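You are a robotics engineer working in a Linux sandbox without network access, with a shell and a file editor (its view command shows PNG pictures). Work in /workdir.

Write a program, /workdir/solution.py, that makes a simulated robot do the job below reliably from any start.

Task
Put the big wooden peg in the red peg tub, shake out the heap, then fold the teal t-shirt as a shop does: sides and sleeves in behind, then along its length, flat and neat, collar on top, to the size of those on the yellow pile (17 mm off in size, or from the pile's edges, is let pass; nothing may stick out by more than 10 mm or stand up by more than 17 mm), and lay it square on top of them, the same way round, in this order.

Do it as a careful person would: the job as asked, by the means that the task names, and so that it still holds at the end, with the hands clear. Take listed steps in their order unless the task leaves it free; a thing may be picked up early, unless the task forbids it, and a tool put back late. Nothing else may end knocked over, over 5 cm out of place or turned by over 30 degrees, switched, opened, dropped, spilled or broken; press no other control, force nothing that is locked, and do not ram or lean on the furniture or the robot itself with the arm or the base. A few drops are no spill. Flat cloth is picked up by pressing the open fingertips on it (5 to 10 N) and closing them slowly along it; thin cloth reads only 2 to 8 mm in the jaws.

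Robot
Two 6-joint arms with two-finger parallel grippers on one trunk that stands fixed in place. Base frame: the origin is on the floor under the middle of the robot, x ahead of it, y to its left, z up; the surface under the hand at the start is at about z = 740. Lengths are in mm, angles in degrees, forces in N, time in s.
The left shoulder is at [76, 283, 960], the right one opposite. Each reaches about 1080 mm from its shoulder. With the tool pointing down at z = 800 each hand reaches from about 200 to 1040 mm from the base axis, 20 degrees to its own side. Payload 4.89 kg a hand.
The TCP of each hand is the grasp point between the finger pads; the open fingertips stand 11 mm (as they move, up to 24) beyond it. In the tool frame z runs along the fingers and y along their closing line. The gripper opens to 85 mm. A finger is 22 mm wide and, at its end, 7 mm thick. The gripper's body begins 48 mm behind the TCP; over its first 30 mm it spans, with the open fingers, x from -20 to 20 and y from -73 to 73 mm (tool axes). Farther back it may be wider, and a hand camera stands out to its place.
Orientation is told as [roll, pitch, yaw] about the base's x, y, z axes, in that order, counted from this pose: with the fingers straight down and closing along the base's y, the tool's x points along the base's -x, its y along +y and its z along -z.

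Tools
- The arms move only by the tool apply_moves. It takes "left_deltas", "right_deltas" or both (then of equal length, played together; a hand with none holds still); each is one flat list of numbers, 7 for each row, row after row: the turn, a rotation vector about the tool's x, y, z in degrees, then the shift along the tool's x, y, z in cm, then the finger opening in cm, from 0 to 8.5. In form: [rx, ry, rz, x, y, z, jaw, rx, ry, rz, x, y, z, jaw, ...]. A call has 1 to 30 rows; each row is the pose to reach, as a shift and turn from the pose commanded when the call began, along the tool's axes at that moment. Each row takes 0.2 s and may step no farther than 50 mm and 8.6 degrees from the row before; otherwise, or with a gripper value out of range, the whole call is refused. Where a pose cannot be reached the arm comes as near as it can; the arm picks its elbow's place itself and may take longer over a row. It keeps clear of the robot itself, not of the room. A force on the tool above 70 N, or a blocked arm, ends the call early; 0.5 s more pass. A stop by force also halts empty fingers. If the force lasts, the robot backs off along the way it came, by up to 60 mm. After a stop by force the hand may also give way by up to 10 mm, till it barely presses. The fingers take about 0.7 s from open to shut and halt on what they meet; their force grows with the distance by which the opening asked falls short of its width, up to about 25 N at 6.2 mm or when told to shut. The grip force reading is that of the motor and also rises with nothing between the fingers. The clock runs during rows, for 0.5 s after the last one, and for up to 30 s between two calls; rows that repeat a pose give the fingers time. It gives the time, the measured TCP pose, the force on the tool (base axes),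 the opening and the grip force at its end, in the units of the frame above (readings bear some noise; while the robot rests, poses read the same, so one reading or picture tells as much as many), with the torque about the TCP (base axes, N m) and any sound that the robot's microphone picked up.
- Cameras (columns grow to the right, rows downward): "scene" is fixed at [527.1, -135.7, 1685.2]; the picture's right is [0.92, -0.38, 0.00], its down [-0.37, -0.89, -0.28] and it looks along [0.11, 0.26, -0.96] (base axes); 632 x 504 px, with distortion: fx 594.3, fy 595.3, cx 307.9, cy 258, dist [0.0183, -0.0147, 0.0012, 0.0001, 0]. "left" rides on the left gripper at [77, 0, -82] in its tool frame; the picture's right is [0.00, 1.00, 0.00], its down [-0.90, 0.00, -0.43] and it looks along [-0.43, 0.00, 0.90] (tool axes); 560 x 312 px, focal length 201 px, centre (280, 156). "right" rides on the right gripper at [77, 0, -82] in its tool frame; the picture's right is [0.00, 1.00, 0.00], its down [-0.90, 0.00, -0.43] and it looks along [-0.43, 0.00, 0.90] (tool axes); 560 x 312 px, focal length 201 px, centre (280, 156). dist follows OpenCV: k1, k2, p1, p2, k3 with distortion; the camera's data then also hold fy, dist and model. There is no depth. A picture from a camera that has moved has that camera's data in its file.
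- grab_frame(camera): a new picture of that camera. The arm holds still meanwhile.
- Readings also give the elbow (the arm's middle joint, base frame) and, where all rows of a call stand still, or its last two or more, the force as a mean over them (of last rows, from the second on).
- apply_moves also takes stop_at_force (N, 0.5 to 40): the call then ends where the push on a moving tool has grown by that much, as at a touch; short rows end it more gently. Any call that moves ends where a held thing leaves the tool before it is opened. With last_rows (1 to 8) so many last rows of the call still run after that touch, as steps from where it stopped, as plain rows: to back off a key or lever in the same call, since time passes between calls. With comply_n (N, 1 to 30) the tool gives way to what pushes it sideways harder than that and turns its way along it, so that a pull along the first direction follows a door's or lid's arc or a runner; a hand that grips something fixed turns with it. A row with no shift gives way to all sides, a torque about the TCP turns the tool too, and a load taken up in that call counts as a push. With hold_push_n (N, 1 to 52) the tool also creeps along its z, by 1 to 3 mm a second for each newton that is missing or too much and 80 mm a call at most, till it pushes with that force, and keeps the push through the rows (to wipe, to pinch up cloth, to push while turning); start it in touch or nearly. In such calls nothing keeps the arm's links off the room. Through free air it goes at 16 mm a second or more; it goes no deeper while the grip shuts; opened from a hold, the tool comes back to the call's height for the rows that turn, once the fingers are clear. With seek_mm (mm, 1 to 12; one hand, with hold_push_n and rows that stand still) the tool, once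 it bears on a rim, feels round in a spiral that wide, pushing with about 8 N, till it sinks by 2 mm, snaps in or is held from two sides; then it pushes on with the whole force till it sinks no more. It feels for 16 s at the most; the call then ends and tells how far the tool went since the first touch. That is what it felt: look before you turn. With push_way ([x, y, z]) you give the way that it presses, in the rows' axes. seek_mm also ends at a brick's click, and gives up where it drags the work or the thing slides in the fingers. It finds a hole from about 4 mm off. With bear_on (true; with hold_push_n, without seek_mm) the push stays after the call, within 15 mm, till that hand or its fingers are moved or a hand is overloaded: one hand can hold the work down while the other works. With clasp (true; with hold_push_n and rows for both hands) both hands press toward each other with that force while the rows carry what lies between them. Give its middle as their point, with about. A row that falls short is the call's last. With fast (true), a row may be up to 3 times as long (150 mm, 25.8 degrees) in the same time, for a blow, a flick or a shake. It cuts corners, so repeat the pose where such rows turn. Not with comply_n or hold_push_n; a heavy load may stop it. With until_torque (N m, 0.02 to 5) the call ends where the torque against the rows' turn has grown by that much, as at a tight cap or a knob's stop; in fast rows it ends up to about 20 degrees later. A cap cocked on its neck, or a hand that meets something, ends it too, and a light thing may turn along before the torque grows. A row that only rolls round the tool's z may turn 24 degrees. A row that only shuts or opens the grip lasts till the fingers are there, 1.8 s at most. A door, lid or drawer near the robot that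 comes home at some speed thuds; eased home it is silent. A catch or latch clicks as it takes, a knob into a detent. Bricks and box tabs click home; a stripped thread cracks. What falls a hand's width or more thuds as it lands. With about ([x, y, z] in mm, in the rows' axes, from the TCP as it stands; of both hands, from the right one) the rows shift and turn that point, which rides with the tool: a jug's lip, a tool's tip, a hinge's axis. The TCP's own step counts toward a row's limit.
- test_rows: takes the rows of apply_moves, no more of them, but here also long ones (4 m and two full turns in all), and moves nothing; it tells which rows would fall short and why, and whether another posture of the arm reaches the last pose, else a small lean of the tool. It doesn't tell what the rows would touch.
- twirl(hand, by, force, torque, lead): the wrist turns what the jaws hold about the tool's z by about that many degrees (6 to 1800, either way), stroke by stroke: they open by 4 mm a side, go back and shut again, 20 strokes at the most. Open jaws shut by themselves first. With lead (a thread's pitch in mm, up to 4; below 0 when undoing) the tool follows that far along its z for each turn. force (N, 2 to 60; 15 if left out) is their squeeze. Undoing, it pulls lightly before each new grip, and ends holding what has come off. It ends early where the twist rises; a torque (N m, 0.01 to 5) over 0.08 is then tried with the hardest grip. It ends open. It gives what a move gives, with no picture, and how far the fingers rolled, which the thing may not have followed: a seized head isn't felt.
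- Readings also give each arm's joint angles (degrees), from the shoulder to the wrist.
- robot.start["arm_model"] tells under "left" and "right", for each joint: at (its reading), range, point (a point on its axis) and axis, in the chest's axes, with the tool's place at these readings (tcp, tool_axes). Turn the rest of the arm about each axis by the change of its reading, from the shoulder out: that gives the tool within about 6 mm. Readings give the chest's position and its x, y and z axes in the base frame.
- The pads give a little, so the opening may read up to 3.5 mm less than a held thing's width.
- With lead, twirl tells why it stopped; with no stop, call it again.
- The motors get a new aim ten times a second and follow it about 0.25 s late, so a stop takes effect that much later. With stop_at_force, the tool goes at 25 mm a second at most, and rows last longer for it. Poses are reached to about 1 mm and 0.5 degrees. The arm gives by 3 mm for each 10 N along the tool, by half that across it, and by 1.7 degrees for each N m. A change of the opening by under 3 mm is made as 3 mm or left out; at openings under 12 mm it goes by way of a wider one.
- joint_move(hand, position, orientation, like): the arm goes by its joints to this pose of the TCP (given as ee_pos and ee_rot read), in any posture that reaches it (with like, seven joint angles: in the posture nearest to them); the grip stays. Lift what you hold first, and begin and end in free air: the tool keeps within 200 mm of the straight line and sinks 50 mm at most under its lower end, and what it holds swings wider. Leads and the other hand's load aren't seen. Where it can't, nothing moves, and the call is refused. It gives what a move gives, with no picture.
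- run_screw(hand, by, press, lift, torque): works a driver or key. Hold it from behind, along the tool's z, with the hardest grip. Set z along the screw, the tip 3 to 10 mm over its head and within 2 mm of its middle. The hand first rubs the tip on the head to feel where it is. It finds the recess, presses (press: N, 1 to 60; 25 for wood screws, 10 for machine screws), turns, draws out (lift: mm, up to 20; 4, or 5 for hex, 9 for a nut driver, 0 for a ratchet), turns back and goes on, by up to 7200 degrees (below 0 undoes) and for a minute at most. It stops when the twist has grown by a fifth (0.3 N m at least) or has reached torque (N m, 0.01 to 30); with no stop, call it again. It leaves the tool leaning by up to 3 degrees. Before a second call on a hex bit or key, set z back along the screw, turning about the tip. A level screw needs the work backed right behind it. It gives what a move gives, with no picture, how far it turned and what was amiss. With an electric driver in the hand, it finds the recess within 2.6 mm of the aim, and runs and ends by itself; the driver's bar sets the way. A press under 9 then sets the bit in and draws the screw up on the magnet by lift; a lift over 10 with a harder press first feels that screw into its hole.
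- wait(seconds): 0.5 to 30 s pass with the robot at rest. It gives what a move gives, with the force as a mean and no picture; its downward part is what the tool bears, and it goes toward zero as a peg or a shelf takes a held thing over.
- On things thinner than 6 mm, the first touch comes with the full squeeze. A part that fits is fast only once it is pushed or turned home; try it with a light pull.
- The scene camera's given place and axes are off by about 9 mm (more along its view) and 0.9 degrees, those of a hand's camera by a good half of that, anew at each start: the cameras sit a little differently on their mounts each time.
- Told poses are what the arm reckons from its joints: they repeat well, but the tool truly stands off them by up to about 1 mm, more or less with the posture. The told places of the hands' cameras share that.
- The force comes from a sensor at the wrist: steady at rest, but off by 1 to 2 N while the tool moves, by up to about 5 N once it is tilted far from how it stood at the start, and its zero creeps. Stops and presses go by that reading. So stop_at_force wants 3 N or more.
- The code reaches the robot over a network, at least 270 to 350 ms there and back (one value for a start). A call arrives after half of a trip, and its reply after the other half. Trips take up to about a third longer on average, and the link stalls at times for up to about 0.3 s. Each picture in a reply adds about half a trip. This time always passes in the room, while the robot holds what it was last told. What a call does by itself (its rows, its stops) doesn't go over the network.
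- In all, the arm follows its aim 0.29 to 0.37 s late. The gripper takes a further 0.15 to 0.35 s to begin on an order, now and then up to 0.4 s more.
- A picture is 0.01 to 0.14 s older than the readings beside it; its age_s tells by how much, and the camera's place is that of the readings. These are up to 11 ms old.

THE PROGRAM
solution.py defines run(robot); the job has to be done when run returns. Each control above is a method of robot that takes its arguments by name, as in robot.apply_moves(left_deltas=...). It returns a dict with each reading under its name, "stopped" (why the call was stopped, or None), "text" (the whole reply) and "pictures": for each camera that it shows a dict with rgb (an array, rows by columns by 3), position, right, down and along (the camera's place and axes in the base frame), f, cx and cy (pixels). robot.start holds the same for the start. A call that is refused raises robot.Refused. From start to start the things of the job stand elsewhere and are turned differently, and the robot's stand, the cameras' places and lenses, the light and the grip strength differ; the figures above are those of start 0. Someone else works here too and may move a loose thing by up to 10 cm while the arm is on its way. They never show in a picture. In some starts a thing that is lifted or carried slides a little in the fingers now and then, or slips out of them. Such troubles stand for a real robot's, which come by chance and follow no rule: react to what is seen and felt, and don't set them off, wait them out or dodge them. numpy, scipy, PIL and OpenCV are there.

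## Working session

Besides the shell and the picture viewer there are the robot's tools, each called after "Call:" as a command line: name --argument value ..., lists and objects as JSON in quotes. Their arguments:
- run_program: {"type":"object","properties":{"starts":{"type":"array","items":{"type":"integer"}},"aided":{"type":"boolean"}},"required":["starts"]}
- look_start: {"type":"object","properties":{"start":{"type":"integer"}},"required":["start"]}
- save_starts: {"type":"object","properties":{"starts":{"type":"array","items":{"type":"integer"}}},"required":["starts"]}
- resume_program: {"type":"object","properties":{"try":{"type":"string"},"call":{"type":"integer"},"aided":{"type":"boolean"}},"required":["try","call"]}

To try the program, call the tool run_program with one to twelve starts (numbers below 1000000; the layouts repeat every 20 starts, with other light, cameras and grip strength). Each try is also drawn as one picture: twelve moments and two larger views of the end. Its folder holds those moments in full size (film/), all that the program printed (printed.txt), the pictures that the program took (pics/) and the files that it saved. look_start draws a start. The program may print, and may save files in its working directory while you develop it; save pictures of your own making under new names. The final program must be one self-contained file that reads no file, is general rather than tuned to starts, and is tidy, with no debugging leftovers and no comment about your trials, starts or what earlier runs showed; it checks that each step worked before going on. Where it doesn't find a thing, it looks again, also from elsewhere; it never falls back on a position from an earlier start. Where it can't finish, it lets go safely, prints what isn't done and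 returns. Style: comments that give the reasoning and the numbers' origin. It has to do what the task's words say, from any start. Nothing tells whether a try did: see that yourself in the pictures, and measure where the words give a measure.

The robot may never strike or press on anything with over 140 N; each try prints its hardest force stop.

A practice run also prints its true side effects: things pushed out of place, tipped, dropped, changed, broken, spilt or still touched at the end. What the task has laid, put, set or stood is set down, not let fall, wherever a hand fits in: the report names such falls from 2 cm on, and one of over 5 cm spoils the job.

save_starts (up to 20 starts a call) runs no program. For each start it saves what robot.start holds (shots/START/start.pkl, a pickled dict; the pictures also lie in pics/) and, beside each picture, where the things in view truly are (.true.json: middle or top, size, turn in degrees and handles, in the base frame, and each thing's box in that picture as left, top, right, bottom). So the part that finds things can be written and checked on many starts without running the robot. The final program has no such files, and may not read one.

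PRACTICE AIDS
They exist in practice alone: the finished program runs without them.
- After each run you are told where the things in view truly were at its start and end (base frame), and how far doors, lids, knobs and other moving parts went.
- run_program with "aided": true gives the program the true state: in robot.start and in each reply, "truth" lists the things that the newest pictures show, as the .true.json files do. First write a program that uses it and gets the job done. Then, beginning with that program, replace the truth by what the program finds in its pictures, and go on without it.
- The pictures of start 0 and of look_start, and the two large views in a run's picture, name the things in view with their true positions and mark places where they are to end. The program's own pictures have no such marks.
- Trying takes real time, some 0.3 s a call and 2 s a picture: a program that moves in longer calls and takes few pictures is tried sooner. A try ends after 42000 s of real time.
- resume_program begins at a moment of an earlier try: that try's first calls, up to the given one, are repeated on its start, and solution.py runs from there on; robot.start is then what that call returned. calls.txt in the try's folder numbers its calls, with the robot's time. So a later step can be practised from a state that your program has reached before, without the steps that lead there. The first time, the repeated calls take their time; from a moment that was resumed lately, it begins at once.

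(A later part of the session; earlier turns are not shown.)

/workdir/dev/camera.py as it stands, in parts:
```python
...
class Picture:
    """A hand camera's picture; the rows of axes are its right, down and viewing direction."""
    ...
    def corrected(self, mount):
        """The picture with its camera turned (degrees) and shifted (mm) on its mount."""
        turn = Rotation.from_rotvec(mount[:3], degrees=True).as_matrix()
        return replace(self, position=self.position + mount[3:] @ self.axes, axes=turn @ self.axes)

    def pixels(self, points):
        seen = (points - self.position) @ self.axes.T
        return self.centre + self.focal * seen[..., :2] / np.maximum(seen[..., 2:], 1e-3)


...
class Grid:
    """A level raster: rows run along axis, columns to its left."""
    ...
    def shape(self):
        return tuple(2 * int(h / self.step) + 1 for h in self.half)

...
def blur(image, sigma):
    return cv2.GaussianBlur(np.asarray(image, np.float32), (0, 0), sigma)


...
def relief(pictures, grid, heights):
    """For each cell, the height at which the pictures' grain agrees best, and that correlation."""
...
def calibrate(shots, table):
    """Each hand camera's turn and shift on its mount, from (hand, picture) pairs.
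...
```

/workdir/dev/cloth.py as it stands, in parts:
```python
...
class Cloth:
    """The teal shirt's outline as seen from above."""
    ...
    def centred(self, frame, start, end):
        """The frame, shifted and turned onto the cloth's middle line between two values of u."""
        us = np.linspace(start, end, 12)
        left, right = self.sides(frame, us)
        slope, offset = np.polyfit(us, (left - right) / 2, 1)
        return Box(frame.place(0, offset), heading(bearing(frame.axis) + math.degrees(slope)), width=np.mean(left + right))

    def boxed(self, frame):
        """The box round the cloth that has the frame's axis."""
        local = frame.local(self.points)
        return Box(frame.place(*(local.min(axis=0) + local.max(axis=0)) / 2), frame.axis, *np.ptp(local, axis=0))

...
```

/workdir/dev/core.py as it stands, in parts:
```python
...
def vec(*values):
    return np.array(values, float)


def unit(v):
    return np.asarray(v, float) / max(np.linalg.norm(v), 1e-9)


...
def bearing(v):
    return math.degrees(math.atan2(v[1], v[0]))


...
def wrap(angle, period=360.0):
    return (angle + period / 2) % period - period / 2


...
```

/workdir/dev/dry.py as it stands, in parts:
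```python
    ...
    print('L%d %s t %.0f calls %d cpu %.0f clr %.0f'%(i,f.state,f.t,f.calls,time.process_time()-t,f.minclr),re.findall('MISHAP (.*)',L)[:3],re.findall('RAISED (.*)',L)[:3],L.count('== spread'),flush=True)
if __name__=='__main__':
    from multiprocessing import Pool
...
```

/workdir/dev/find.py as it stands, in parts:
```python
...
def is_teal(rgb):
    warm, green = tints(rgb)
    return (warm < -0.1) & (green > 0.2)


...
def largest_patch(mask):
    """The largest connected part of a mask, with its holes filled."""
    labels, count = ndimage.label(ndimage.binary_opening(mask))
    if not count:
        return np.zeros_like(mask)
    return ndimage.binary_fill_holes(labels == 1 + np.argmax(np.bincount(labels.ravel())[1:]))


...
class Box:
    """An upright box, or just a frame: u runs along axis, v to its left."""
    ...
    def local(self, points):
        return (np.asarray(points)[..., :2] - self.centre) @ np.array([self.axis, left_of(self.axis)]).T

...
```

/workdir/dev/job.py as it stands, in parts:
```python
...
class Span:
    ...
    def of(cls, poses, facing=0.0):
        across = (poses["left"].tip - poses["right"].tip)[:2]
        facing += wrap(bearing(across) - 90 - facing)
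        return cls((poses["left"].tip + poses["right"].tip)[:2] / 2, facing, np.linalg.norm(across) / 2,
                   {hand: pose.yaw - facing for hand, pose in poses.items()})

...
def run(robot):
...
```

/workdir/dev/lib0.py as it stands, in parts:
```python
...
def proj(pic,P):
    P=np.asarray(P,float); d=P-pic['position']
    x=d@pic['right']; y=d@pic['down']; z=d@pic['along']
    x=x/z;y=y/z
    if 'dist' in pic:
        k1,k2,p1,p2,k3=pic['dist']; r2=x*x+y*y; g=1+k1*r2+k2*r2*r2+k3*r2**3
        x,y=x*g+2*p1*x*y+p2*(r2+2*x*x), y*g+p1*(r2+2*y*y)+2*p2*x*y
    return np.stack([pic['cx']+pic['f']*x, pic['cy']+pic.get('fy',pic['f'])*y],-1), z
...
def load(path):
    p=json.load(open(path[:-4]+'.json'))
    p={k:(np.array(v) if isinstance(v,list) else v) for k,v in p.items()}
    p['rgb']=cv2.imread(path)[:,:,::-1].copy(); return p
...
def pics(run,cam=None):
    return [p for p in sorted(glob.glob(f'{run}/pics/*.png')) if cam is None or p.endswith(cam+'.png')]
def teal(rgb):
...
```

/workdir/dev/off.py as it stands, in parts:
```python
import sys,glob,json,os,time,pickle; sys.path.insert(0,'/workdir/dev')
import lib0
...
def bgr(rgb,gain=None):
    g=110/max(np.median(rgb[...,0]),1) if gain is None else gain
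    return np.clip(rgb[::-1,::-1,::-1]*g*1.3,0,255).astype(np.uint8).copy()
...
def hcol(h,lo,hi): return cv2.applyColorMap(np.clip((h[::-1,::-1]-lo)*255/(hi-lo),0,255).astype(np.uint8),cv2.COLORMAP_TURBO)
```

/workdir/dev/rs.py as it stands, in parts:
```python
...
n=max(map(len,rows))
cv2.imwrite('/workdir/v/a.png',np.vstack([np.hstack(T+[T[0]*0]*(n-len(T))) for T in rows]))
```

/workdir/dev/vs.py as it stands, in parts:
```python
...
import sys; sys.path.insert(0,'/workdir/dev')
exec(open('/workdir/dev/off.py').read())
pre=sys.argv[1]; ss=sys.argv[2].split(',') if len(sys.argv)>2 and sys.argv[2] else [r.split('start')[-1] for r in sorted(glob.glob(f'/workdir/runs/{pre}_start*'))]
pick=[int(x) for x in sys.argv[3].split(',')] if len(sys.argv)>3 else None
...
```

Call:
run_program --starts '[340,341,342,343,344,345,346,347,348,349,350,351]'

```text
start 340: the program ran to its end; ended at 819 s after 303 calls; force stops 0; side effects: none; picture: runs/024_start340/film.png
truly, at the start (base frame, mm): big wooden peg middle [618.0, 34.0, 748.0], turned -111.0 degrees; tub top [664.0, 274.0, 744.0], turned -102.0 degrees; teal t-shirt middle [741.0, -142.0, 772.0], its own corners (two of the hem, then the upper outer ends) [[745.0, -221.0, 741.0], [736.0, -149.0, 741.0], [839.0, -93.0, 741.0], [664.0, -197.0, 741.0]], the middle of its top edge [763.0, -58.0, 745.0], 20% lying open; folded yellow t-shirt middle [703.0, -410.0, 781.0], turned -80.0 degrees; red peg tub middle [664.0, 274.0, 760.0], turned -102.0 degrees; folded yellow t-shirt middle [699.0, -417.0, 760.0], turned -83.0 degrees; airing board middle [703.0, -415.0, 745.0], turned -81.0 degrees
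truly, at the end (base frame, mm): big wooden peg middle [657.0, 285.0, 752.0], turned 172.0 degrees; tub top [658.0, 286.0, 744.0], turned -97.0 degrees; teal t-shirt middle [683.0, -407.0, 806.0], its own corners (two of the hem, then the upper outer ends) [[731.0, -363.0, 799.0], [750.0, -436.0, 800.0], [715.0, -388.0, 811.0], [727.0, -417.0, 808.0]], the middle of its top edge [806.0, -393.0, 793.0], 30% lying open; red peg tub middle [658.0, 286.0, 760.0], turned -97.0 degrees; folded yellow t-shirt middle [704.0, -410.0, 781.0], turned -80.0 degrees; folded yellow t-shirt middle [700.0, -417.0, 760.0], turned -83.0 degrees; airing board middle [703.0, -415.0, 745.0], turned -81.0 degrees
Starting over with the shirt, as the folded shirt is not neat enough: 17 mm off in size, 18 mm off the pile's edges, 7 mm sticking out, 12 mm standing up.
The shirt lies on the pile, 241 by 199 mm: 10 mm off in size, 9 mm off the pile's edges, 4 mm sticking out, 12 mm standing up.

start 341: the program ran to its end; ended at 351 s after 140 calls; force stops 0; side effects: none; picture: runs/024_start341/film.png
truly, at the start (base frame, mm): big wooden peg middle [571.0, 235.0, 748.0], turned 60.0 degrees; tub top [701.0, 423.0, 744.0], turned -68.0 degrees; teal t-shirt middle [709.0, 2.0, 772.0], its own corners (two of the hem, then the upper outer ends) [[705.0, 81.0, 741.0], [713.0, 9.0, 741.0], [611.0, -48.0, 741.0], [786.0, 57.0, 741.0]], the middle of its top edge [687.0, -82.0, 745.0], 20% lying open; folded yellow t-shirt middle [683.0, -363.0, 781.0], turned -100.0 degrees; folded yellow t-shirt middle [677.0, -368.0, 760.0], turned -103.0 degrees; airing board middle [681.0, -368.0, 745.0], turned -102.0 degrees; red peg tub middle [701.0, 423.0, 760.0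], turned -68.0 degrees
truly, at the end (base frame, mm): big wooden peg middle [703.0, 423.0, 752.0], turned 23.0 degrees; tub top [701.0, 423.0, 744.0], turned -68.0 degrees; teal t-shirt middle [672.0, -368.0, 804.0], its own corners (two of the hem, then the upper outer ends) [[754.0, -358.0, 798.0], [739.0, -420.0, 801.0], [694.0, -330.0, 809.0], [670.0, -417.0, 800.0]], the middle of its top edge [789.0, -393.0, 793.0], 29% lying open; folded yellow t-shirt middle [684.0, -363.0, 781.0], turned -101.0 degrees; folded yellow t-shirt middle [677.0, -368.0, 760.0], turned -103.0 degrees; airing board middle [681.0, -368.0, 745.0], turned -102.0 degrees; red peg tub middle [701.0, 423.0, 760.0], turned -68.0 degrees
The shirt lies on the pile, 236 by 191 mm: 5 mm off in size, 11 mm off the pile's edges, 3 mm sticking out, 12 mm standing up.

start 342: the program ran to its end; ended at 341 s after 139 calls; force stops 0; side effects: none; picture: runs/024_start342/film.png
truly, at the start (base frame, mm): big wooden peg middle [476.0, 229.0, 748.0], turned -119.0 degrees; tub top [551.0, 404.0, 744.0], turned -89.0 degrees; teal t-shirt middle [609.0, 2.0, 772.0], its own corners (two of the hem, then the upper outer ends) [[605.0, 81.0, 741.0], [613.0, 9.0, 741.0], [511.0, -48.0, 741.0], [686.0, 57.0, 741.0]], the middle of its top edge [587.0, -82.0, 745.0], 20% lying open; red peg tub middle [551.0, 404.0, 760.0], turned -89.0 degrees; folded yellow t-shirt middle [555.0, -330.0, 781.0], turned -77.0 degrees; folded yellow t-shirt middle [551.0, -337.0, 760.0], turned -79.0 degrees; airing board middle [555.0, -335.0, 745.0], turned -78.0 degrees
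truly, at the end (base frame, mm): big wooden peg middle [549.0, 405.0, 752.0], turned -179.0 degrees; tub top [551.0, 404.0, 744.0], turned -89.0 degrees; teal t-shirt middle [545.0, -327.0, 804.0], its own corners (two of the hem, then the upper outer ends) [[624.0, -275.0, 801.0], [621.0, -328.0, 806.0], [587.0, -308.0, 815.0], [594.0, -371.0, 804.0]], the middle of its top edge [656.0, -306.0, 793.0], 28% lying open; folded yellow t-shirt middle [555.0, -330.0, 781.0], turned -77.0 degrees; folded yellow t-shirt middle [551.0, -337.0, 760.0], turned -79.0 degrees; red peg tub middle [551.0, 404.0, 760.0], turned -89.0 degrees; airing board middle [555.0, -335.0, 745.0], turned -78.0 degrees
The shirt lies on the pile, 231 by 192 mm: 1 mm off in size, 6 mm off the pile's edges, 4 mm sticking out, 10 mm standing up.

start 343: the program ran to its end; ended at 323 s after 134 calls; force stops 0; side effects: none; picture: runs/024_start343/film.png
truly, at the start (base frame, mm): big wooden peg middle [420.0, 135.0, 748.0], turned -65.0 degrees; tub top [453.0, 322.0, 744.0], turned -95.0 degrees; teal t-shirt middle [541.0, -92.0, 772.0], its own corners (two of the hem, then the upper outer ends) [[545.0, -171.0, 741.0], [536.0, -99.0, 741.0], [639.0, -43.0, 741.0], [464.0, -147.0, 741.0]], the middle of its top edge [563.0, -8.0, 745.0], 20% lying open; red peg tub middle [453.0, 322.0, 760.0], turned -95.0 degrees; folded yellow t-shirt middle [557.0, -484.0, 781.0], turned -106.0 degrees
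truly, at the end (base frame, mm): big wooden peg middle [453.0, 320.0, 752.0], turned -5.0 degrees; tub top [453.0, 322.0, 744.0], turned -95.0 degrees; teal t-shirt middle [539.0, -486.0, 805.0], its own corners (two of the hem, then the upper outer ends) [[629.0, -460.0, 796.0], [597.0, -543.0, 798.0], [590.0, -452.0, 816.0], [567.0, -535.0, 810.0]], the middle of its top edge [657.0, -523.0, 793.0], 29% lying open; red peg tub middle [453.0, 322.0, 760.0], turned -95.0 degrees; folded yellow t-shirt middle [557.0, -484.0, 781.0], turned -106.0 degrees; folded yellow t-shirt middle [550.0, -488.0, 760.0], turned -109.0 degrees; airing board middle [554.0, -488.0, 745.0], turned -108.0 degrees
The shirt lies on the pile, 240 by 187 mm: 8 mm off in size, 10 mm off the pile's edges, 2 mm sticking out, 10 mm standing up.

start 344: the program ran to its end; ended at 348 s after 142 calls; force stops 0; side effects: none; picture: runs/024_start344/film.png
truly, at the start (base frame, mm): big wooden peg middle [591.0, 243.0, 748.0], turned -85.0 degrees; tub top [667.0, 390.0, 744.0], turned -107.0 degrees; teal t-shirt middle [741.0, 8.0, 772.0], its own corners (two of the hem, then the upper outer ends) [[745.0, -71.0, 741.0], [737.0, 1.0, 741.0], [839.0, 57.0, 741.0], [664.0, -47.0, 741.0]], the middle of its top edge [763.0, 92.0, 745.0], 20% lying open; red peg tub middle [667.0, 390.0, 760.0], turned -107.0 degrees; folded yellow t-shirt middle [785.0, -275.0, 781.0], turned -65.0 degrees
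truly, at the end (base frame, mm): big wooden peg middle [668.0, 390.0, 752.0], turned -16.0 degrees; tub top [667.0, 390.0, 744.0], turned -107.0 degrees; teal t-shirt middle [767.0, -283.0, 807.0], its own corners (two of the hem, then the upper outer ends) [[785.0, -233.0, 799.0], [832.0, -285.0, 800.0], [771.0, -227.0, 819.0], [810.0, -323.0, 804.0]], the middle of its top edge [878.0, -263.0, 793.0], 27% lying open; red peg tub middle [667.0, 390.0, 760.0], turned -107.0 degrees; folded yellow t-shirt middle [785.0, -275.0, 781.0], turned -65.0 degrees; folded yellow t-shirt middle [783.0, -282.0, 760.0], turned -68.0 degrees
The shirt lies on the pile, 235 by 187 mm: 5 mm off in size, 7 mm off the pile's edges, 5 mm sticking out, 8 mm standing up.

start 345: the program ran to its end; ended at 830 s after 295 calls; force stops 0; side effects: none; picture: runs/024_start345/film.png
truly, at the start (base frame, mm): big wooden peg middle [634.0, 290.0, 748.0], turned -114.0 degrees; tub top [712.0, 475.0, 744.0], turned -101.0 degrees; teal t-shirt middle [759.0, 52.0, 772.0], its own corners (two of the hem, then the upper outer ends) [[755.0, 131.0, 741.0], [763.0, 59.0, 741.0], [661.0, 2.0, 741.0], [836.0, 107.0, 741.0]], the middle of its top edge [737.0, -32.0, 745.0], 20% lying open; folded yellow t-shirt middle [725.0, -249.0, 781.0], turned -65.0 degrees; red peg tub middle [712.0, 475.0, 760.0], turned -101.0 degrees; folded yellow t-shirt middle [722.0, -256.0, 760.0], turned -67.0 degrees; airing board middle [726.0, -254.0, 745.0], turned -66.0 degrees
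truly, at the end (base frame, mm): big wooden peg middle [710.0, 474.0, 752.0], turned 170.0 degrees; tub top [712.0, 475.0, 744.0], turned -101.0 degrees; teal t-shirt middle [723.0, -254.0, 805.0], its own corners (two of the hem, then the upper outer ends) [[771.0, -202.0, 797.0], [782.0, -255.0, 805.0], [802.0, -251.0, 793.0], [754.0, -254.0, 813.0]], the middle of its top edge [822.0, -214.0, 793.0], 29% lying open; folded yellow t-shirt middle [726.0, -248.0, 781.0], turned -65.0 degrees; folded yellow t-shirt middle [723.0, -256.0, 760.0], turned -68.0 degrees; airing board middle [726.0, -254.0, 745.0], turned -66.0 degrees; red peg tub middle [712.0, 475.0, 760.0], turned -101.0 degrees
Starting over with the shirt, as the folded shirt is not neat enough: 22 mm off in size, 10 mm off the pile's edges, 1 mm sticking out, 10 mm standing up.
The shirt lies on the pile, 234 by 194 mm: 6 mm off in size, 13 mm off the pile's edges, 2 mm sticking out, 10 mm standing up.

start 346: the program ran to its end; ended at 308 s after 126 calls; force stops 0; side effects: none; picture: runs/024_start346/film.png
truly, at the start (base frame, mm): big wooden peg middle [445.0, 244.0, 748.0], turned -87.0 degrees; tub top [519.0, 401.0, 744.0], turned -91.0 degrees; teal t-shirt middle [559.0, 2.0, 772.0], its own corners (two of the hem, then the upper outer ends) [[555.0, 81.0, 741.0], [563.0, 9.0, 741.0], [461.0, -48.0, 741.0], [636.0, 57.0, 741.0]], the middle of its top edge [537.0, -82.0, 745.0], 20% lying open; folded yellow t-shirt middle [536.0, -334.0, 781.0], turned -68.0 degrees; folded yellow t-shirt middle [533.0, -342.0, 760.0], turned -71.0 degrees; airing board middle [536.0, -339.0, 745.0], turned -69.0 degrees; red peg tub middle [519.0, 401.0, 760.0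], turned -91.0 degrees
truly, at the end (base frame, mm): big wooden peg middle [520.0, 400.0, 752.0], turned -1.0 degrees; tub top [519.0, 401.0, 744.0], turned -91.0 degrees; teal t-shirt middle [523.0, -334.0, 806.0], its own corners (two of the hem, then the upper outer ends) [[591.0, -279.0, 799.0], [603.0, -354.0, 800.0], [538.0, -299.0, 804.0], [548.0, -371.0, 809.0]], the middle of its top edge [638.0, -299.0, 793.0], 29% lying open; folded yellow t-shirt middle [536.0, -334.0, 781.0], turned -68.0 degrees; folded yellow t-shirt middle [533.0, -342.0, 760.0], turned -71.0 degrees; red peg tub middle [519.0, 401.0, 760.0], turned -91.0 degrees; airing board middle [537.0, -339.0, 745.0], turned -69.0 degrees
The shirt lies on the pile, 234 by 193 mm: 3 mm off in size, 9 mm off the pile's edges, 2 mm sticking out, 10 mm standing up.

start 347: the program ran to its end; ended at 346 s after 133 calls; force stops 0; side effects: none; picture: runs/024_start347/film.png
truly, at the start (base frame, mm): big wooden peg middle [577.0, 138.0, 748.0], turned -91.0 degrees; tub top [721.0, 334.0, 744.0], turned -87.0 degrees; teal t-shirt middle [691.0, -92.0, 772.0], its own corners (two of the hem, then the upper outer ends) [[695.0, -171.0, 741.0], [686.0, -99.0, 741.0], [789.0, -43.0, 741.0], [614.0, -147.0, 741.0]], the middle of its top edge [713.0, -8.0, 745.0], 20% lying open; folded yellow t-shirt middle [673.0, -409.0, 781.0], turned -92.0 degrees; folded yellow t-shirt middle [668.0, -414.0, 760.0], turned -94.0 degrees; airing board middle [672.0, -414.0, 745.0], turned -93.0 degrees; red peg tub middle [721.0, 334.0, 760.0], turned -87.0 degrees
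truly, at the end (base frame, mm): big wooden peg middle [719.0, 334.0, 752.0], turned -177.0 degrees; tub top [721.0, 334.0, 744.0], turned -87.0 degrees; teal t-shirt middle [659.0, -405.0, 806.0], its own corners (two of the hem, then the upper outer ends) [[735.0, -374.0, 794.0], [734.0, -439.0, 799.0], [679.0, -370.0, 817.0], [685.0, -417.0, 808.0]], the middle of its top edge [781.0, -413.0, 793.0], 30% lying open; folded yellow t-shirt middle [674.0, -409.0, 781.0], turned -92.0 degrees; folded yellow t-shirt middle [668.0, -414.0, 760.0], turned -94.0 degrees; airing board middle [672.0, -414.0, 745.0], turned -93.0 degrees; red peg tub middle [721.0, 334.0, 760.0], turned -87.0 degrees
The shirt lies on the pile, 237 by 191 mm: 9 mm off in size, 6 mm off the pile's edges, 3 mm sticking out, 12 mm standing up.

start 348: the program ran to its end; ended at 309 s after 125 calls; force stops 0; side effects: none; picture: runs/024_start348/film.png
truly, at the start (base frame, mm): big wooden peg middle [463.0, 213.0, 748.0], turned -98.0 degrees; tub top [538.0, 402.0, 744.0], turned -77.0 degrees; teal t-shirt middle [591.0, 8.0, 772.0], its own corners (two of the hem, then the upper outer ends) [[595.0, -71.0, 741.0], [587.0, 1.0, 741.0], [689.0, 57.0, 741.0], [514.0, -47.0, 741.0]], the middle of its top edge [613.0, 92.0, 745.0], 20% lying open; red peg tub middle [538.0, 402.0, 760.0], turned -77.0 degrees; folded yellow t-shirt middle [634.0, -281.0, 781.0], turned -113.0 degrees; folded yellow t-shirt middle [627.0, -284.0, 760.0], turned -116.0 degrees; airing board middle [631.0, -285.0, 745.0], turned -115.0 degrees
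truly, at the end (base frame, mm): big wooden peg middle [536.0, 402.0, 752.0], turned -167.0 degrees; tub top [538.0, 402.0, 744.0], turned -77.0 degrees; teal t-shirt middle [624.0, -270.0, 805.0], its own corners (two of the hem, then the upper outer ends) [[705.0, -278.0, 797.0], [681.0, -358.0, 795.0], [673.0, -248.0, 815.0], [641.0, -272.0, 796.0]], the middle of its top edge [728.0, -331.0, 793.0], 29% lying open; folded yellow t-shirt middle [635.0, -281.0, 781.0], turned -113.0 degrees; red peg tub middle [538.0, 402.0, 760.0], turned -77.0 degrees; folded yellow t-shirt middle [627.0, -284.0, 760.0], turned -116.0 degrees; airing board middle [631.0, -285.0, 745.0], turned -115.0 degrees
The shirt lies on the pile, 235 by 190 mm: 2 mm off in size, 7 mm off the pile's edges, 2 mm sticking out, 10 mm standing up.

start 349: the program ran to its end; ended at 331 s after 133 calls; force stops 0; side effects: none; picture: runs/024_start349/film.png
truly, at the start (base frame, mm): big wooden peg middle [511.0, 241.0, 748.0], turned -89.0 degrees; tub top [671.0, 413.0, 744.0], turned -77.0 degrees; teal t-shirt middle [641.0, 8.0, 772.0], its own corners (two of the hem, then the upper outer ends) [[645.0, -71.0, 741.0], [637.0, 1.0, 741.0], [739.0, 57.0, 741.0], [564.0, -47.0, 741.0]], the middle of its top edge [663.0, 92.0, 745.0], 20% lying open; folded yellow t-shirt middle [676.0, -263.0, 781.0], turned -92.0 degrees; folded yellow t-shirt middle [670.0, -269.0, 760.0], turned -95.0 degrees; airing board middle [675.0, -268.0, 745.0], turned -93.0 degrees; red peg tub middle [671.0, 413.0, 760.0], turned -77.0 degrees
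truly, at the end (base frame, mm): big wooden peg middle [669.0, 413.0, 752.0], turned -166.0 degrees; tub top [671.0, 413.0, 744.0], turned -77.0 degrees; teal t-shirt middle [656.0, -260.0, 805.0], its own corners (two of the hem, then the upper outer ends) [[727.0, -210.0, 798.0], [723.0, -297.0, 804.0], [658.0, -236.0, 801.0], [681.0, -292.0, 803.0]], the middle of its top edge [778.0, -275.0, 793.0], 30% lying open; folded yellow t-shirt middle [677.0, -263.0, 781.0], turned -92.0 degrees; folded yellow t-shirt middle [671.0, -269.0, 760.0], turned -95.0 degrees; red peg tub middle [671.0, 413.0, 760.0], turned -77.0 degrees; airing board middle [675.0, -268.0, 745.0], turned -93.0 degrees
The shirt lies on the pile, 235 by 201 mm: 11 mm off in size, 10 mm off the pile's edges, 3 mm sticking out, 12 mm standing up.

start 350: the program ran to its end; ended at 333 s after 140 calls; force stops 0; side effects: none; picture: runs/024_start350/film.png
truly, at the start (base frame, mm): big wooden peg middle [537.0, 317.0, 748.0], turned 47.0 degrees; tub top [606.0, 442.0, 744.0], turned -103.0 degrees; teal t-shirt middle [659.0, 52.0, 772.0], its own corners (two of the hem, then the upper outer ends) [[655.0, 131.0, 741.0], [663.0, 59.0, 741.0], [561.0, 2.0, 741.0], [736.0, 107.0, 741.0]], the middle of its top edge [637.0, -32.0, 745.0], 20% lying open; red peg tub middle [606.0, 442.0, 760.0], turned -103.0 degrees; folded yellow t-shirt middle [638.0, -216.0, 781.0], turned -88.0 degrees; folded yellow t-shirt middle [633.0, -222.0, 760.0], turned -91.0 degrees; airing board middle [637.0, -221.0, 745.0], turned -89.0 degrees
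truly, at the end (base frame, mm): teal t-shirt middle [625.0, -219.0, 805.0], its own corners (two of the hem, then the upper outer ends) [[714.0, -191.0, 806.0], [703.0, -236.0, 802.0], [644.0, -186.0, 812.0], [660.0, -243.0, 802.0]], the middle of its top edge [734.0, -211.0, 793.0], 27% lying open; folded yellow t-shirt middle [639.0, -216.0, 781.0], turned -88.0 degrees; red peg tub middle [606.0, 442.0, 760.0], turned -103.0 degrees; folded yellow t-shirt middle [634.0, -222.0, 760.0], turned -91.0 degrees; airing board middle [637.0, -221.0, 745.0], turned -89.0 degrees
The shirt lies on the pile, 226 by 188 mm: 4 mm off in size, 2 mm off the pile's edges, 3 mm sticking out, 6 mm standing up.

start 351: the program ran to its end; ended at 360 s after 151 calls; force stops 0; side effects: none; picture: runs/024_start351/film.png
truly, at the start (base frame, mm): big wooden peg middle [390.0, 191.0, 748.0], turned 130.0 degrees; tub top [500.0, 391.0, 744.0], turned -84.0 degrees; teal t-shirt middle [541.0, 8.0, 772.0], its own corners (two of the hem, then the upper outer ends) [[545.0, -71.0, 741.0], [537.0, 1.0, 741.0], [639.0, 57.0, 741.0], [464.0, -47.0, 741.0]], the middle of its top edge [563.0, 92.0, 745.0], 20% lying open; red peg tub middle [500.0, 391.0, 760.0], turned -84.0 degrees; folded yellow t-shirt middle [581.0, -279.0, 781.0], turned -87.0 degrees; folded yellow t-shirt middle [576.0, -285.0, 760.0], turned -90.0 degrees; airing board middle [580.0, -284.0, 745.0], turned -88.0 degrees
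truly, at the end (base frame, mm): big wooden peg middle [497.0, 390.0, 752.0], turned -174.0 degrees; tub top [500.0, 391.0, 744.0], turned -84.0 degrees; teal t-shirt middle [569.0, -274.0, 807.0], its own corners (two of the hem, then the upper outer ends) [[633.0, -229.0, 793.0], [651.0, -317.0, 794.0], [588.0, -243.0, 814.0], [603.0, -276.0, 794.0]], the middle of its top edge [676.0, -281.0, 793.0], 29% lying open; folded yellow t-shirt middle [583.0, -279.0, 781.0], turned -87.0 degrees; red peg tub middle [500.0, 391.0, 760.0], turned -84.0 degrees; folded yellow t-shirt middle [577.0, -285.0, 760.0], turned -90.0 degrees; airing board middle [580.0, -284.0, 745.0], turned -88.0 degrees
The shirt lies on the pile, 235 by 197 mm: 4 mm off in size, 7 mm off the pile's edges, 2 mm sticking out, 10 mm standing up.
```

```bash
cd /workdir; cat dev/lib0.py | head -30; cat > dev/fin.py <<'EOF'
# fin.py PRE [all]: offline look at the packets of tidy runs (from pics/)
import sys; sys.path.insert(0,'/workdir/dev')
exec(open('/workdir/dev/off.py').read())
log=lambda *a:None
pre=sys.argv[1]; every=len(sys.argv)>2; only=sys.argv[2].split(',') if every else None
def one(run):
    fs=sorted(f for f in glob.glob(run+'/pics/*.png') if 'scene' not in f)
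    hand=lambda f:f.split('_')[-1][:-4]; pic=lambda f:Picture.of(lib0.load(f),85.)
    m=calibrate([(hand(f),pic(f)) for f in fs[:10]],740.)
    C=lambda f:pic(f).corrected(m[hand(f)]); z=lambda f:json.load(open(f[:-3]+'json'))['position'][2]
    al=[f for f in fs[12:] if hand(f)=='right' and abs(z(f)-1111)<6 and json.load(open(f[:-3]+'json'))['along'][2]<-0.95]
    groups=[al[i:i+4] for i in range(0,len(al)-3,4)]; out=[]
    for k,g4 in list(enumerate(groups))[0 if every else -1:]:
        pics=[C(f) for f in g4]; pos=np.array([p.position[:2] for p in pics]); ax=unit(pos[1]-pos[0]+pos[2]-pos[3]); c=pos.mean(0)
        g=Grid(c,(144,124),800,1.5,ax); h,q=relief(pics,g,np.arange(789,862,2.))
        rgb=np.zeros(g.shape+(3,)); hh=np.where(q>0.45,h,805); P3=np.dstack([g.places,blur(ndimage.median_filter(hh,9),3)])
        d=np.array([np.linalg.norm(P3[...,:2]-p.position[:2],axis=2) for p in pics]).argmin(0)
        for j,p in enumerate(pics):
            px=p.pixels(P3).astype(np.float32); v=cv2.remap(p.rgb,px[...,0],px[...,1],cv2.INTER_LINEAR); rgb[d==j]=v[d==j]
        cl=Cloth(pics,Grid(c,(200,180),805,1.0,ax),Box(vec(800,0),vec(1,0),1000,2000)); pile=Box(c,ax); own=cl.boxed(cl.centred(pile,-90,60)); pl=pile.local(cl.points)
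        teal=largest_patch(is_teal(rgb.astype(np.float32))); ins=(ndimage.distance_transform_edt(ndimage.binary_fill_holes(teal))*1.5>14)&(q>0.5)
        a=hcol(h-791,0,60); a[(~teal|(q<0.4))[::-1,::-1]]//=4
        txt='%s.%d %dx%d top %d/%d'%(run[-3:],k,own.length,own.width,np.percentile(h[ins],99.5)-791,np.median(h[ins])-791)
        im=np.vstack([bgr(rgb,1.0),a[::2,::2].repeat(2,1)[:,:a.shape[1]]]); im=cv2.resize(im,None,fx=1.5,fy=1.5); cv2.putText(im,txt,(3,14),0,0.5,(0,255,255),1)
        out.append((txt+' far/left %s near/right %s turn %.1f meanW %d'%(pl.max(0).round(),pl.min(0).round(),wrap(bearing(own.axis)-bearing(ax)),cl.centred(pile,-90,60).width),im))
    return out
if __name__=='__main__':
    from multiprocessing import Pool
    runs=[r for r in sorted(glob.glob(f'/workdir/runs/{pre}_start*')) if not only or only==['all'] or r[-3:] in only]
    with Pool(2) as p: R=sum(p.map(one,runs),[])
    for t,_ in R: print(t)
    tiles=[im for _,im in R]; n=6
    cv2.imwrite('/workdir/v/a.png',np.vstack([np.hstack(tiles[i:i+n]+[tiles[0]*0]*(n-len(tiles[i:i+n]) if len(tiles)>n else 0)) for i in range(0,len(tiles),n)]))
EOF
OMP_NUM_THREADS=1 python3 dev/fin.py 024; python3 - <<'EOF'
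import cv2,glob,numpy as np
T=[]
for r in sorted(glob.glob('/workdir/runs/024_start*')):
    im=cv2.imread(sorted(glob.glob(r+'/film/*.png'))[-1]); im=cv2.resize(im,None,fx=0.62,fy=0.62,interpolation=cv2.INTER_AREA); cv2.putText(im,r[-3:],(4,16),0,0.6,(0,255,255),2); T.append(cv2.resize(im,(392,312)))
cv2.imwrite('/workdir/v/b.png',np.vstack([np.hstack(T[i:i+4]) for i in range(0,12,4)]))
EOF
```

```text
import pickle, numpy as np, cv2, json
def proj(pic,P):
    P=np.asarray(P,float); d=P-pic['position']
    x=d@pic['right']; y=d@pic['down']; z=d@pic['along']
    x=x/z;y=y/z
    if 'dist' in pic:
        k1,k2,p1,p2,k3=pic['dist']; r2=x*x+y*y; g=1+k1*r2+k2*r2*r2+k3*r2**3
        x,y=x*g+2*p1*x*y+p2*(r2+2*x*x), y*g+p1*(r2+2*y*y)+2*p2*x*y
    return np.stack([pic['cx']+pic['f']*x, pic['cy']+pic.get('fy',pic['f'])*y],-1), z
def ortho(pic,x0,x1,y0,y1,z,res=1.0):
    xs=np.arange(x1,x0,-res); ys=np.arange(y1,y0,-res)
    X,Y=np.meshgrid(xs,ys,indexing='ij')
    uv,zz=proj(pic,np.stack([X,Y,np.full_like(X,z)],-1))
    uv[zz<=0]=-10
    return cv2.remap(pic['rgb'],uv[...,0].astype(np.float32),uv[...,1].astype(np.float32),cv2.INTER_CUBIC)
def truth(i):
    th={}
    for cam in('scene','left','right'):
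        for t in json.load(open(f'shots/{i}/pics/000_{cam}.true.json'))['things']:
            th.setdefault(t['name'],t)
    return th
def start(i): return pickle.load(open(f'shots/{i}/start.pkl','rb'))
import glob, os
def load(path):
    p=json.load(open(path[:-4]+'.json'))
    p={k:(np.array(v) if isinstance(v,list) else v) for k,v in p.items()}
    p['rgb']=cv2.imread(path)[:,:,::-1].copy(); return p
def sheet(paths,out,cols=3,w=632):
    ims=[]
    for p in paths:
340.2 240x198 top 38/26 far/left [121. 107.] near/right [-125.  -97.] turn -4.1 meanW 193
341.1 236x191 top 34/24 far/left [123.  91.] near/right [-113. -100.] turn -0.5 meanW 187
342.1 229x192 top 32/24 far/left [124. 103.] near/right [-106.  -89.] turn -1.0 meanW 184
343.0 239x186 top 32/26 far/left [119.  89.] near/right [-119.  -98.] turn 1.6 meanW 182
344.0 235x186 top 38/32 far/left [117.  94.] near/right [-116.  -91.] turn -1.9 meanW 178
345.3 233x194 top 34/24 far/left [123.  93.] near/right [-112. -107.] turn 3.8 meanW 190
346.0 233x193 top 36/28 far/left [125. 107.] near/right [-104.  -93.] turn -4.8 meanW 189
347.0 237x192 top 34/26 far/left [123. 103.] near/right [-114.  -89.] turn -0.2 meanW 187
348.0 234x190 top 36/26 far/left [119. 105.] near/right [-112.  -92.] turn -3.3 meanW 187
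349.0 234x201 top 38/26 far/left [114. 109.] near/right [-120.  -94.] turn 2.3 meanW 197
350.1 225x188 top 32/26 far/left [118.  94.] near/right [-112.  -96.] turn 2.7 meanW 183
351.2 234x196 top 38/30 far/left [126. 100.] near/right [-107.  -97.] turn -1.5 meanW 192
```

View /workdir/v/a.png

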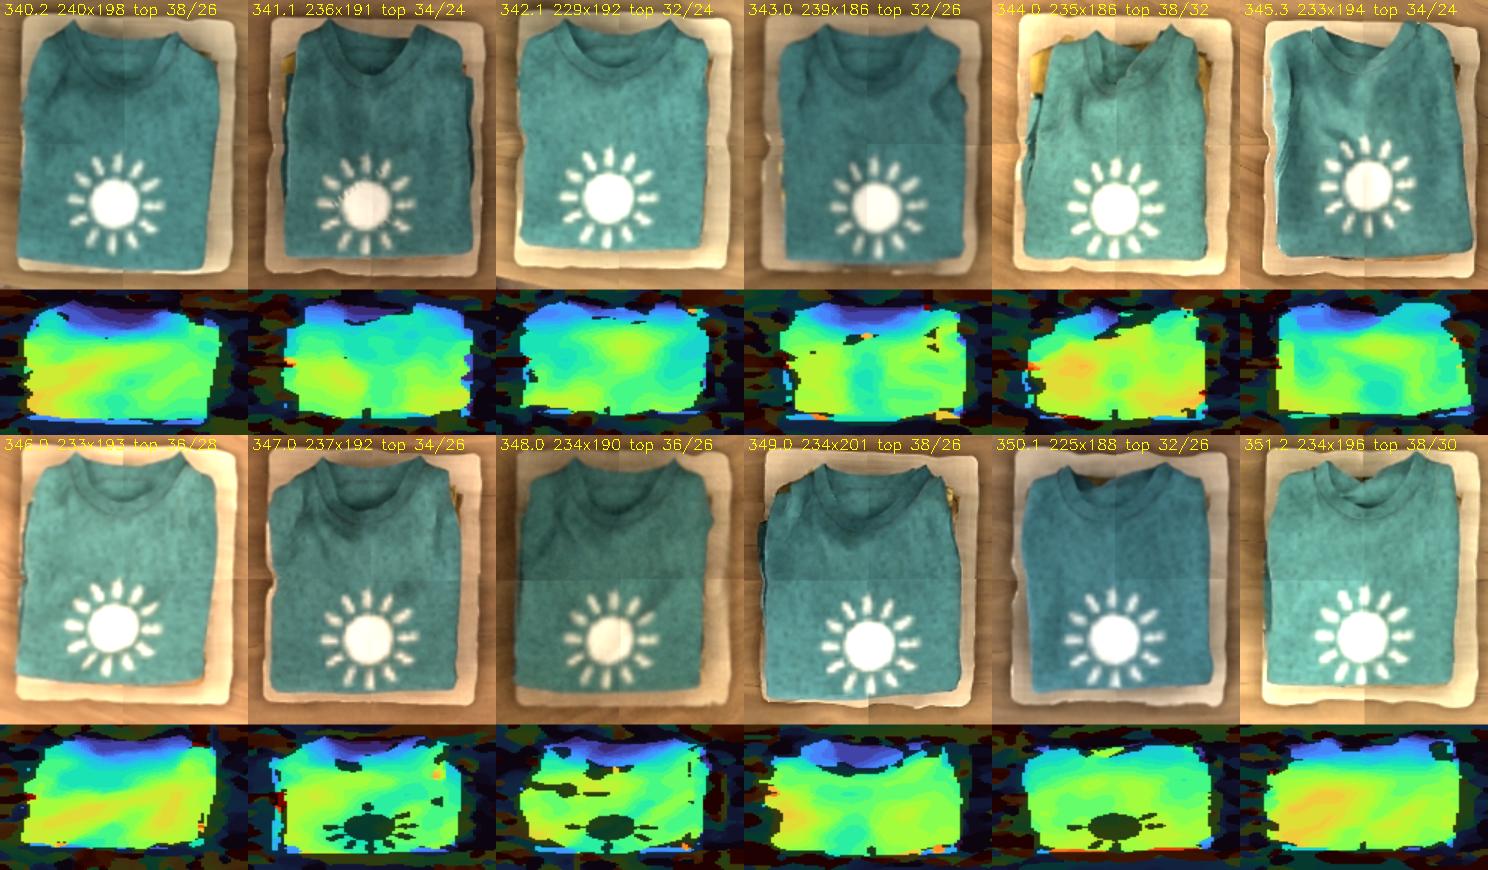

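View /workdir/v/b.png

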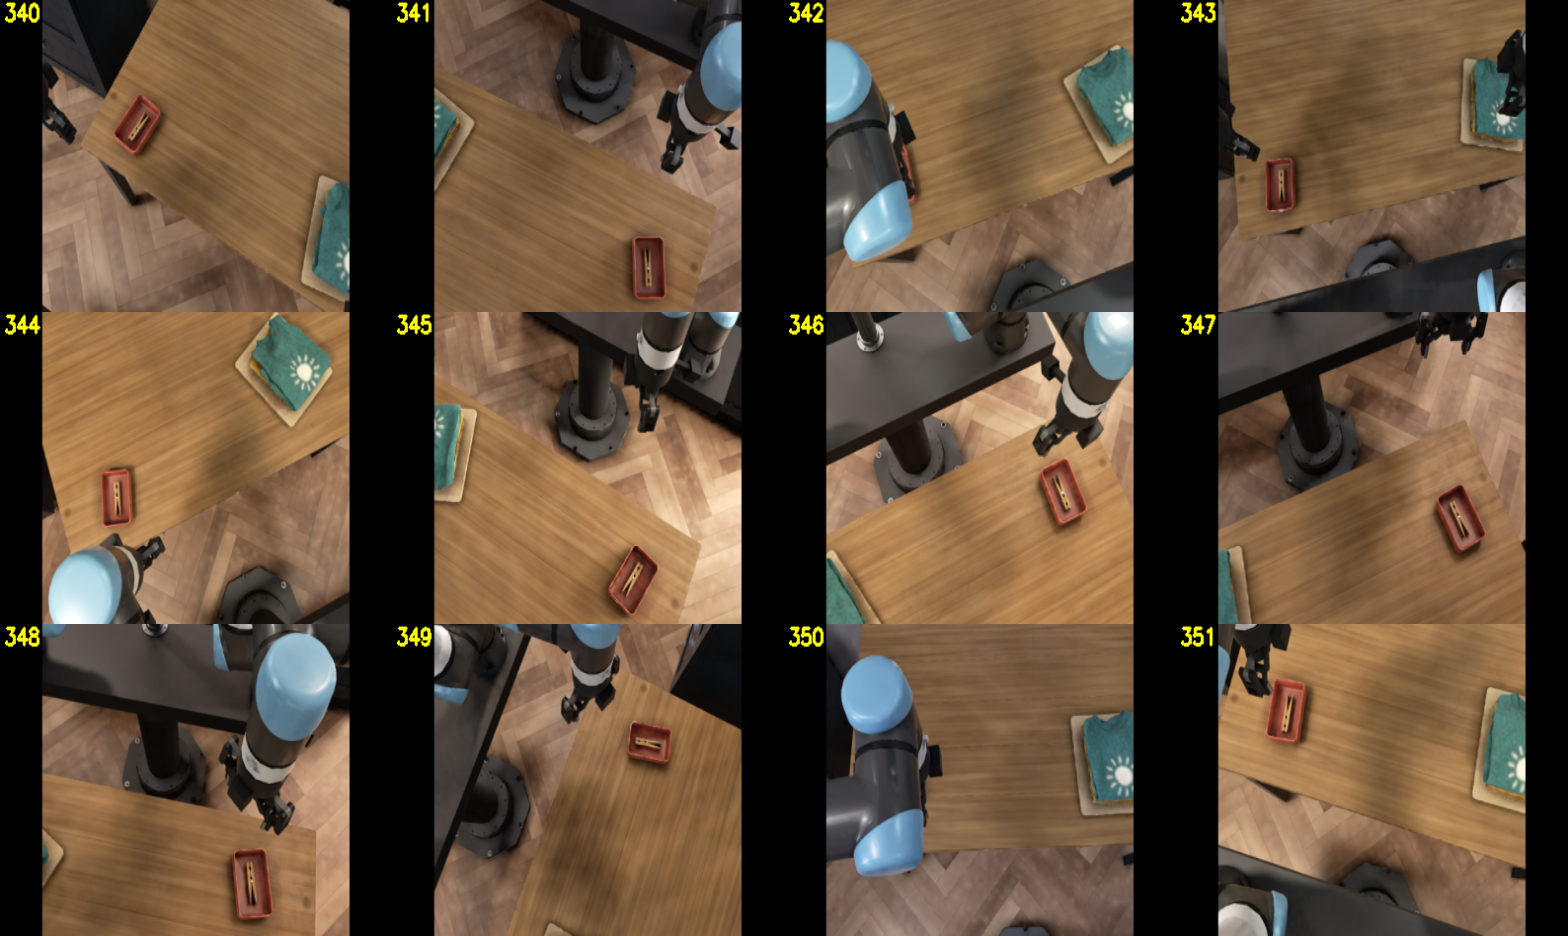

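```bash
cd /workdir; OMP_NUM_THREADS=1 python3 dev/fin.py 024 340,345,351,342; python3 - <<'EOF'
import cv2,glob,numpy as np
fs=sorted(glob.glob('/workdir/runs/024_start350/film/*.png')); print([f[-12:] for f in fs])
T=[cv2.resize(cv2.imread(f),(395,315)) for f in fs[-4:]]
film=cv2.imread('/workdir/runs/024_start350/film.png')
a=cv2.imread('/workdir/v/a.png'); row=np.hstack(T); w=a.shape[1]
cv2.imwrite('/workdir/v/b.png',np.vstack([cv2.resize(row,(1280,255)),film[600:]]))
EOF
```

```text
340.0 236x207 top 36/26 far/left [123.  97.] near/right [-117. -111.] turn -3.1 meanW 196
340.1 237x206 top 36/26 far/left [124.  96.] near/right [-117. -110.] turn -3.5 meanW 196
340.2 240x198 top 38/26 far/left [121. 107.] near/right [-125.  -97.] turn -4.1 meanW 193
342.0 225x192 top 36/26 far/left [119. 104.] near/right [-107.  -88.] turn -0.7 meanW 184
342.1 229x192 top 32/24 far/left [124. 103.] near/right [-106.  -89.] turn -1.0 meanW 184
345.0 209x200 top 38/30 far/left [101.  98.] near/right [-110. -106.] turn 2.8 meanW 196
345.1 209x199 top 38/30 far/left [102.  98.] near/right [-110. -107.] turn 3.3 meanW 197
345.2 229x195 top 36/26 far/left [117.  89.] near/right [-114. -107.] turn 4.0 meanW 187
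345.3 233x194 top 34/24 far/left [123.  93.] near/right [-112. -107.] turn 3.8 meanW 190
351.0 230x193 top 40/32 far/left [119.  99.] near/right [-109.  -94.] turn -1.3 meanW 189
351.1 234x194 top 38/30 far/left [124.  99.] near/right [-108.  -96.] turn -1.5 meanW 191
351.2 234x196 top 38/30 far/left [126. 100.] near/right [-107.  -97.] turn -1.5 meanW 192
['lm/00_0s.png', 'm/01_21s.png', 'm/02_39s.png', 'm/03_65s.png', 'm/04_83s.png', '/05_104s.png', '/06_130s.png', '/07_156s.png', '/08_194s.png', '/09_243s.png', '/10_287s.png', '/11_333s.png']
```

View /workdir/v/a.png

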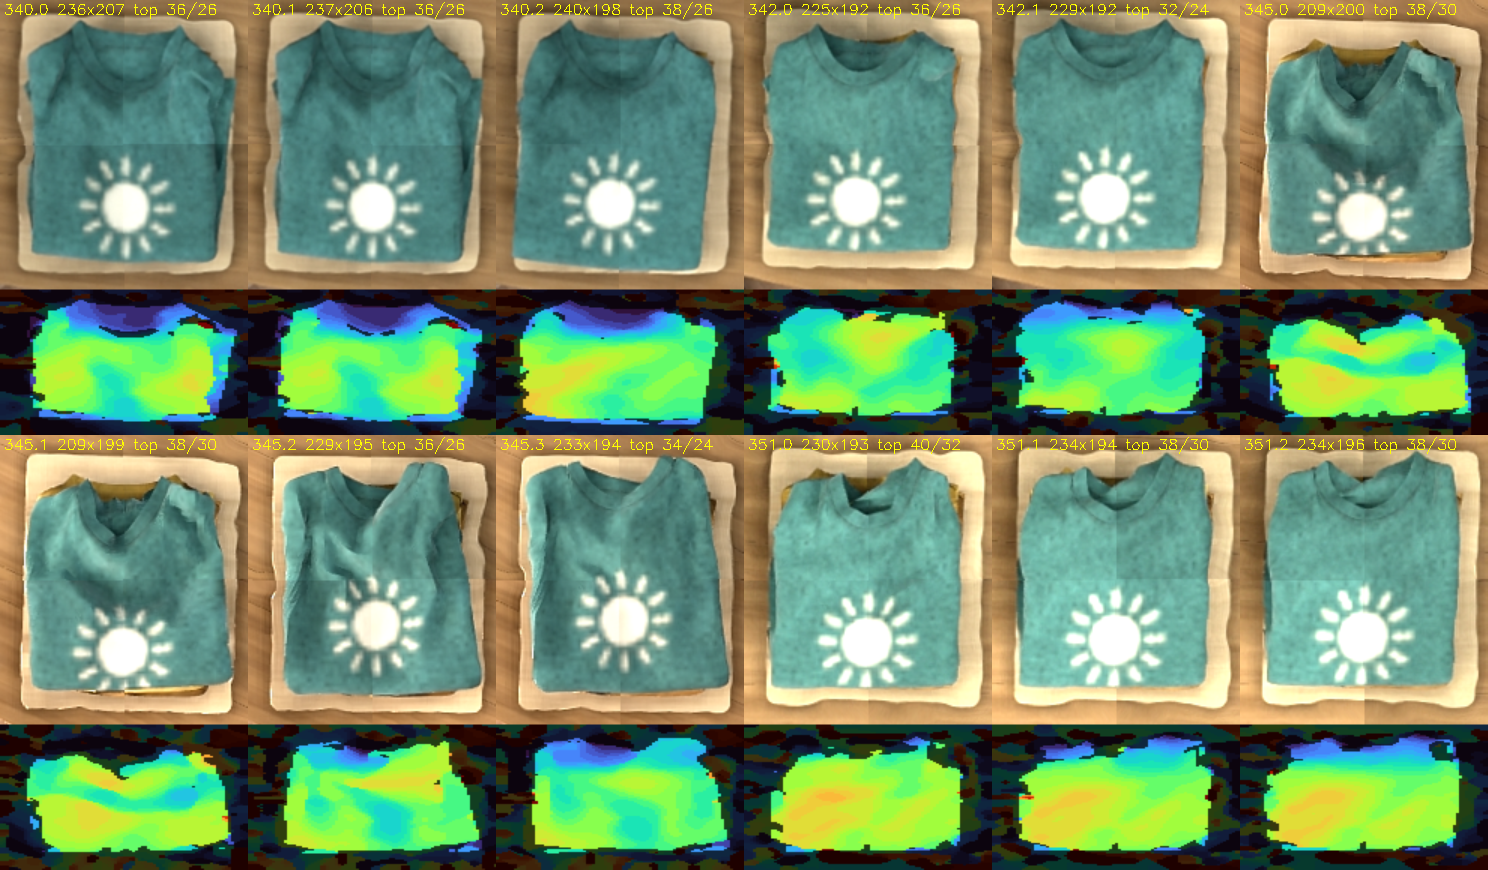

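View /workdir/v/b.png

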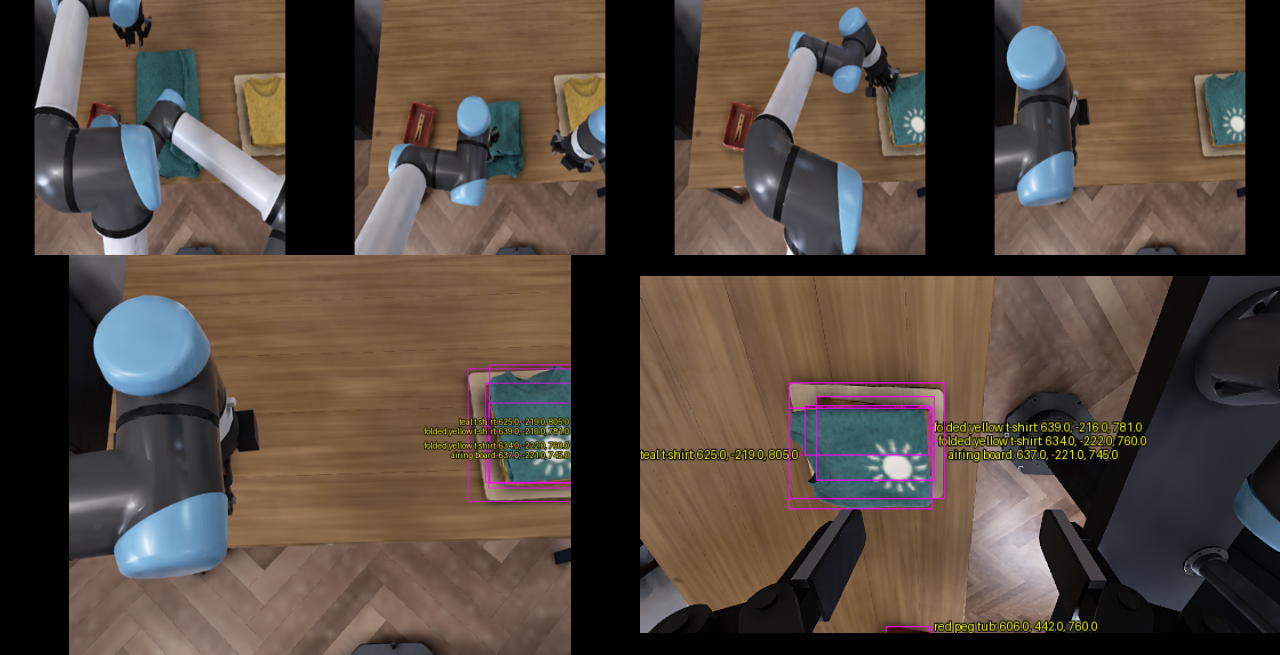

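```bash
cd /workdir; python3 - <<'EOF'
import cv2,glob,numpy as np
rows=[]
for s in ('328','330','337'):
    T=[]
    for tag in ('hang','page'):
        for h in ('left','right'):
            f=sorted(glob.glob(f'/workdir/runs/023_start{s}/[0-9][0-9]_{tag}_{h}.png'))[0]
            im=cv2.resize(cv2.imread(f),(392,218),interpolation=cv2.INTER_AREA); cv2.putText(im,f'{s} {tag} {h}',(3,14),0,0.5,(0,255,255),1); T.append(im)
    rows.append(np.hstack(T))
cv2.imwrite('/workdir/v/a.png',np.vstack(rows))
EOF
```

```text
(no output)
```

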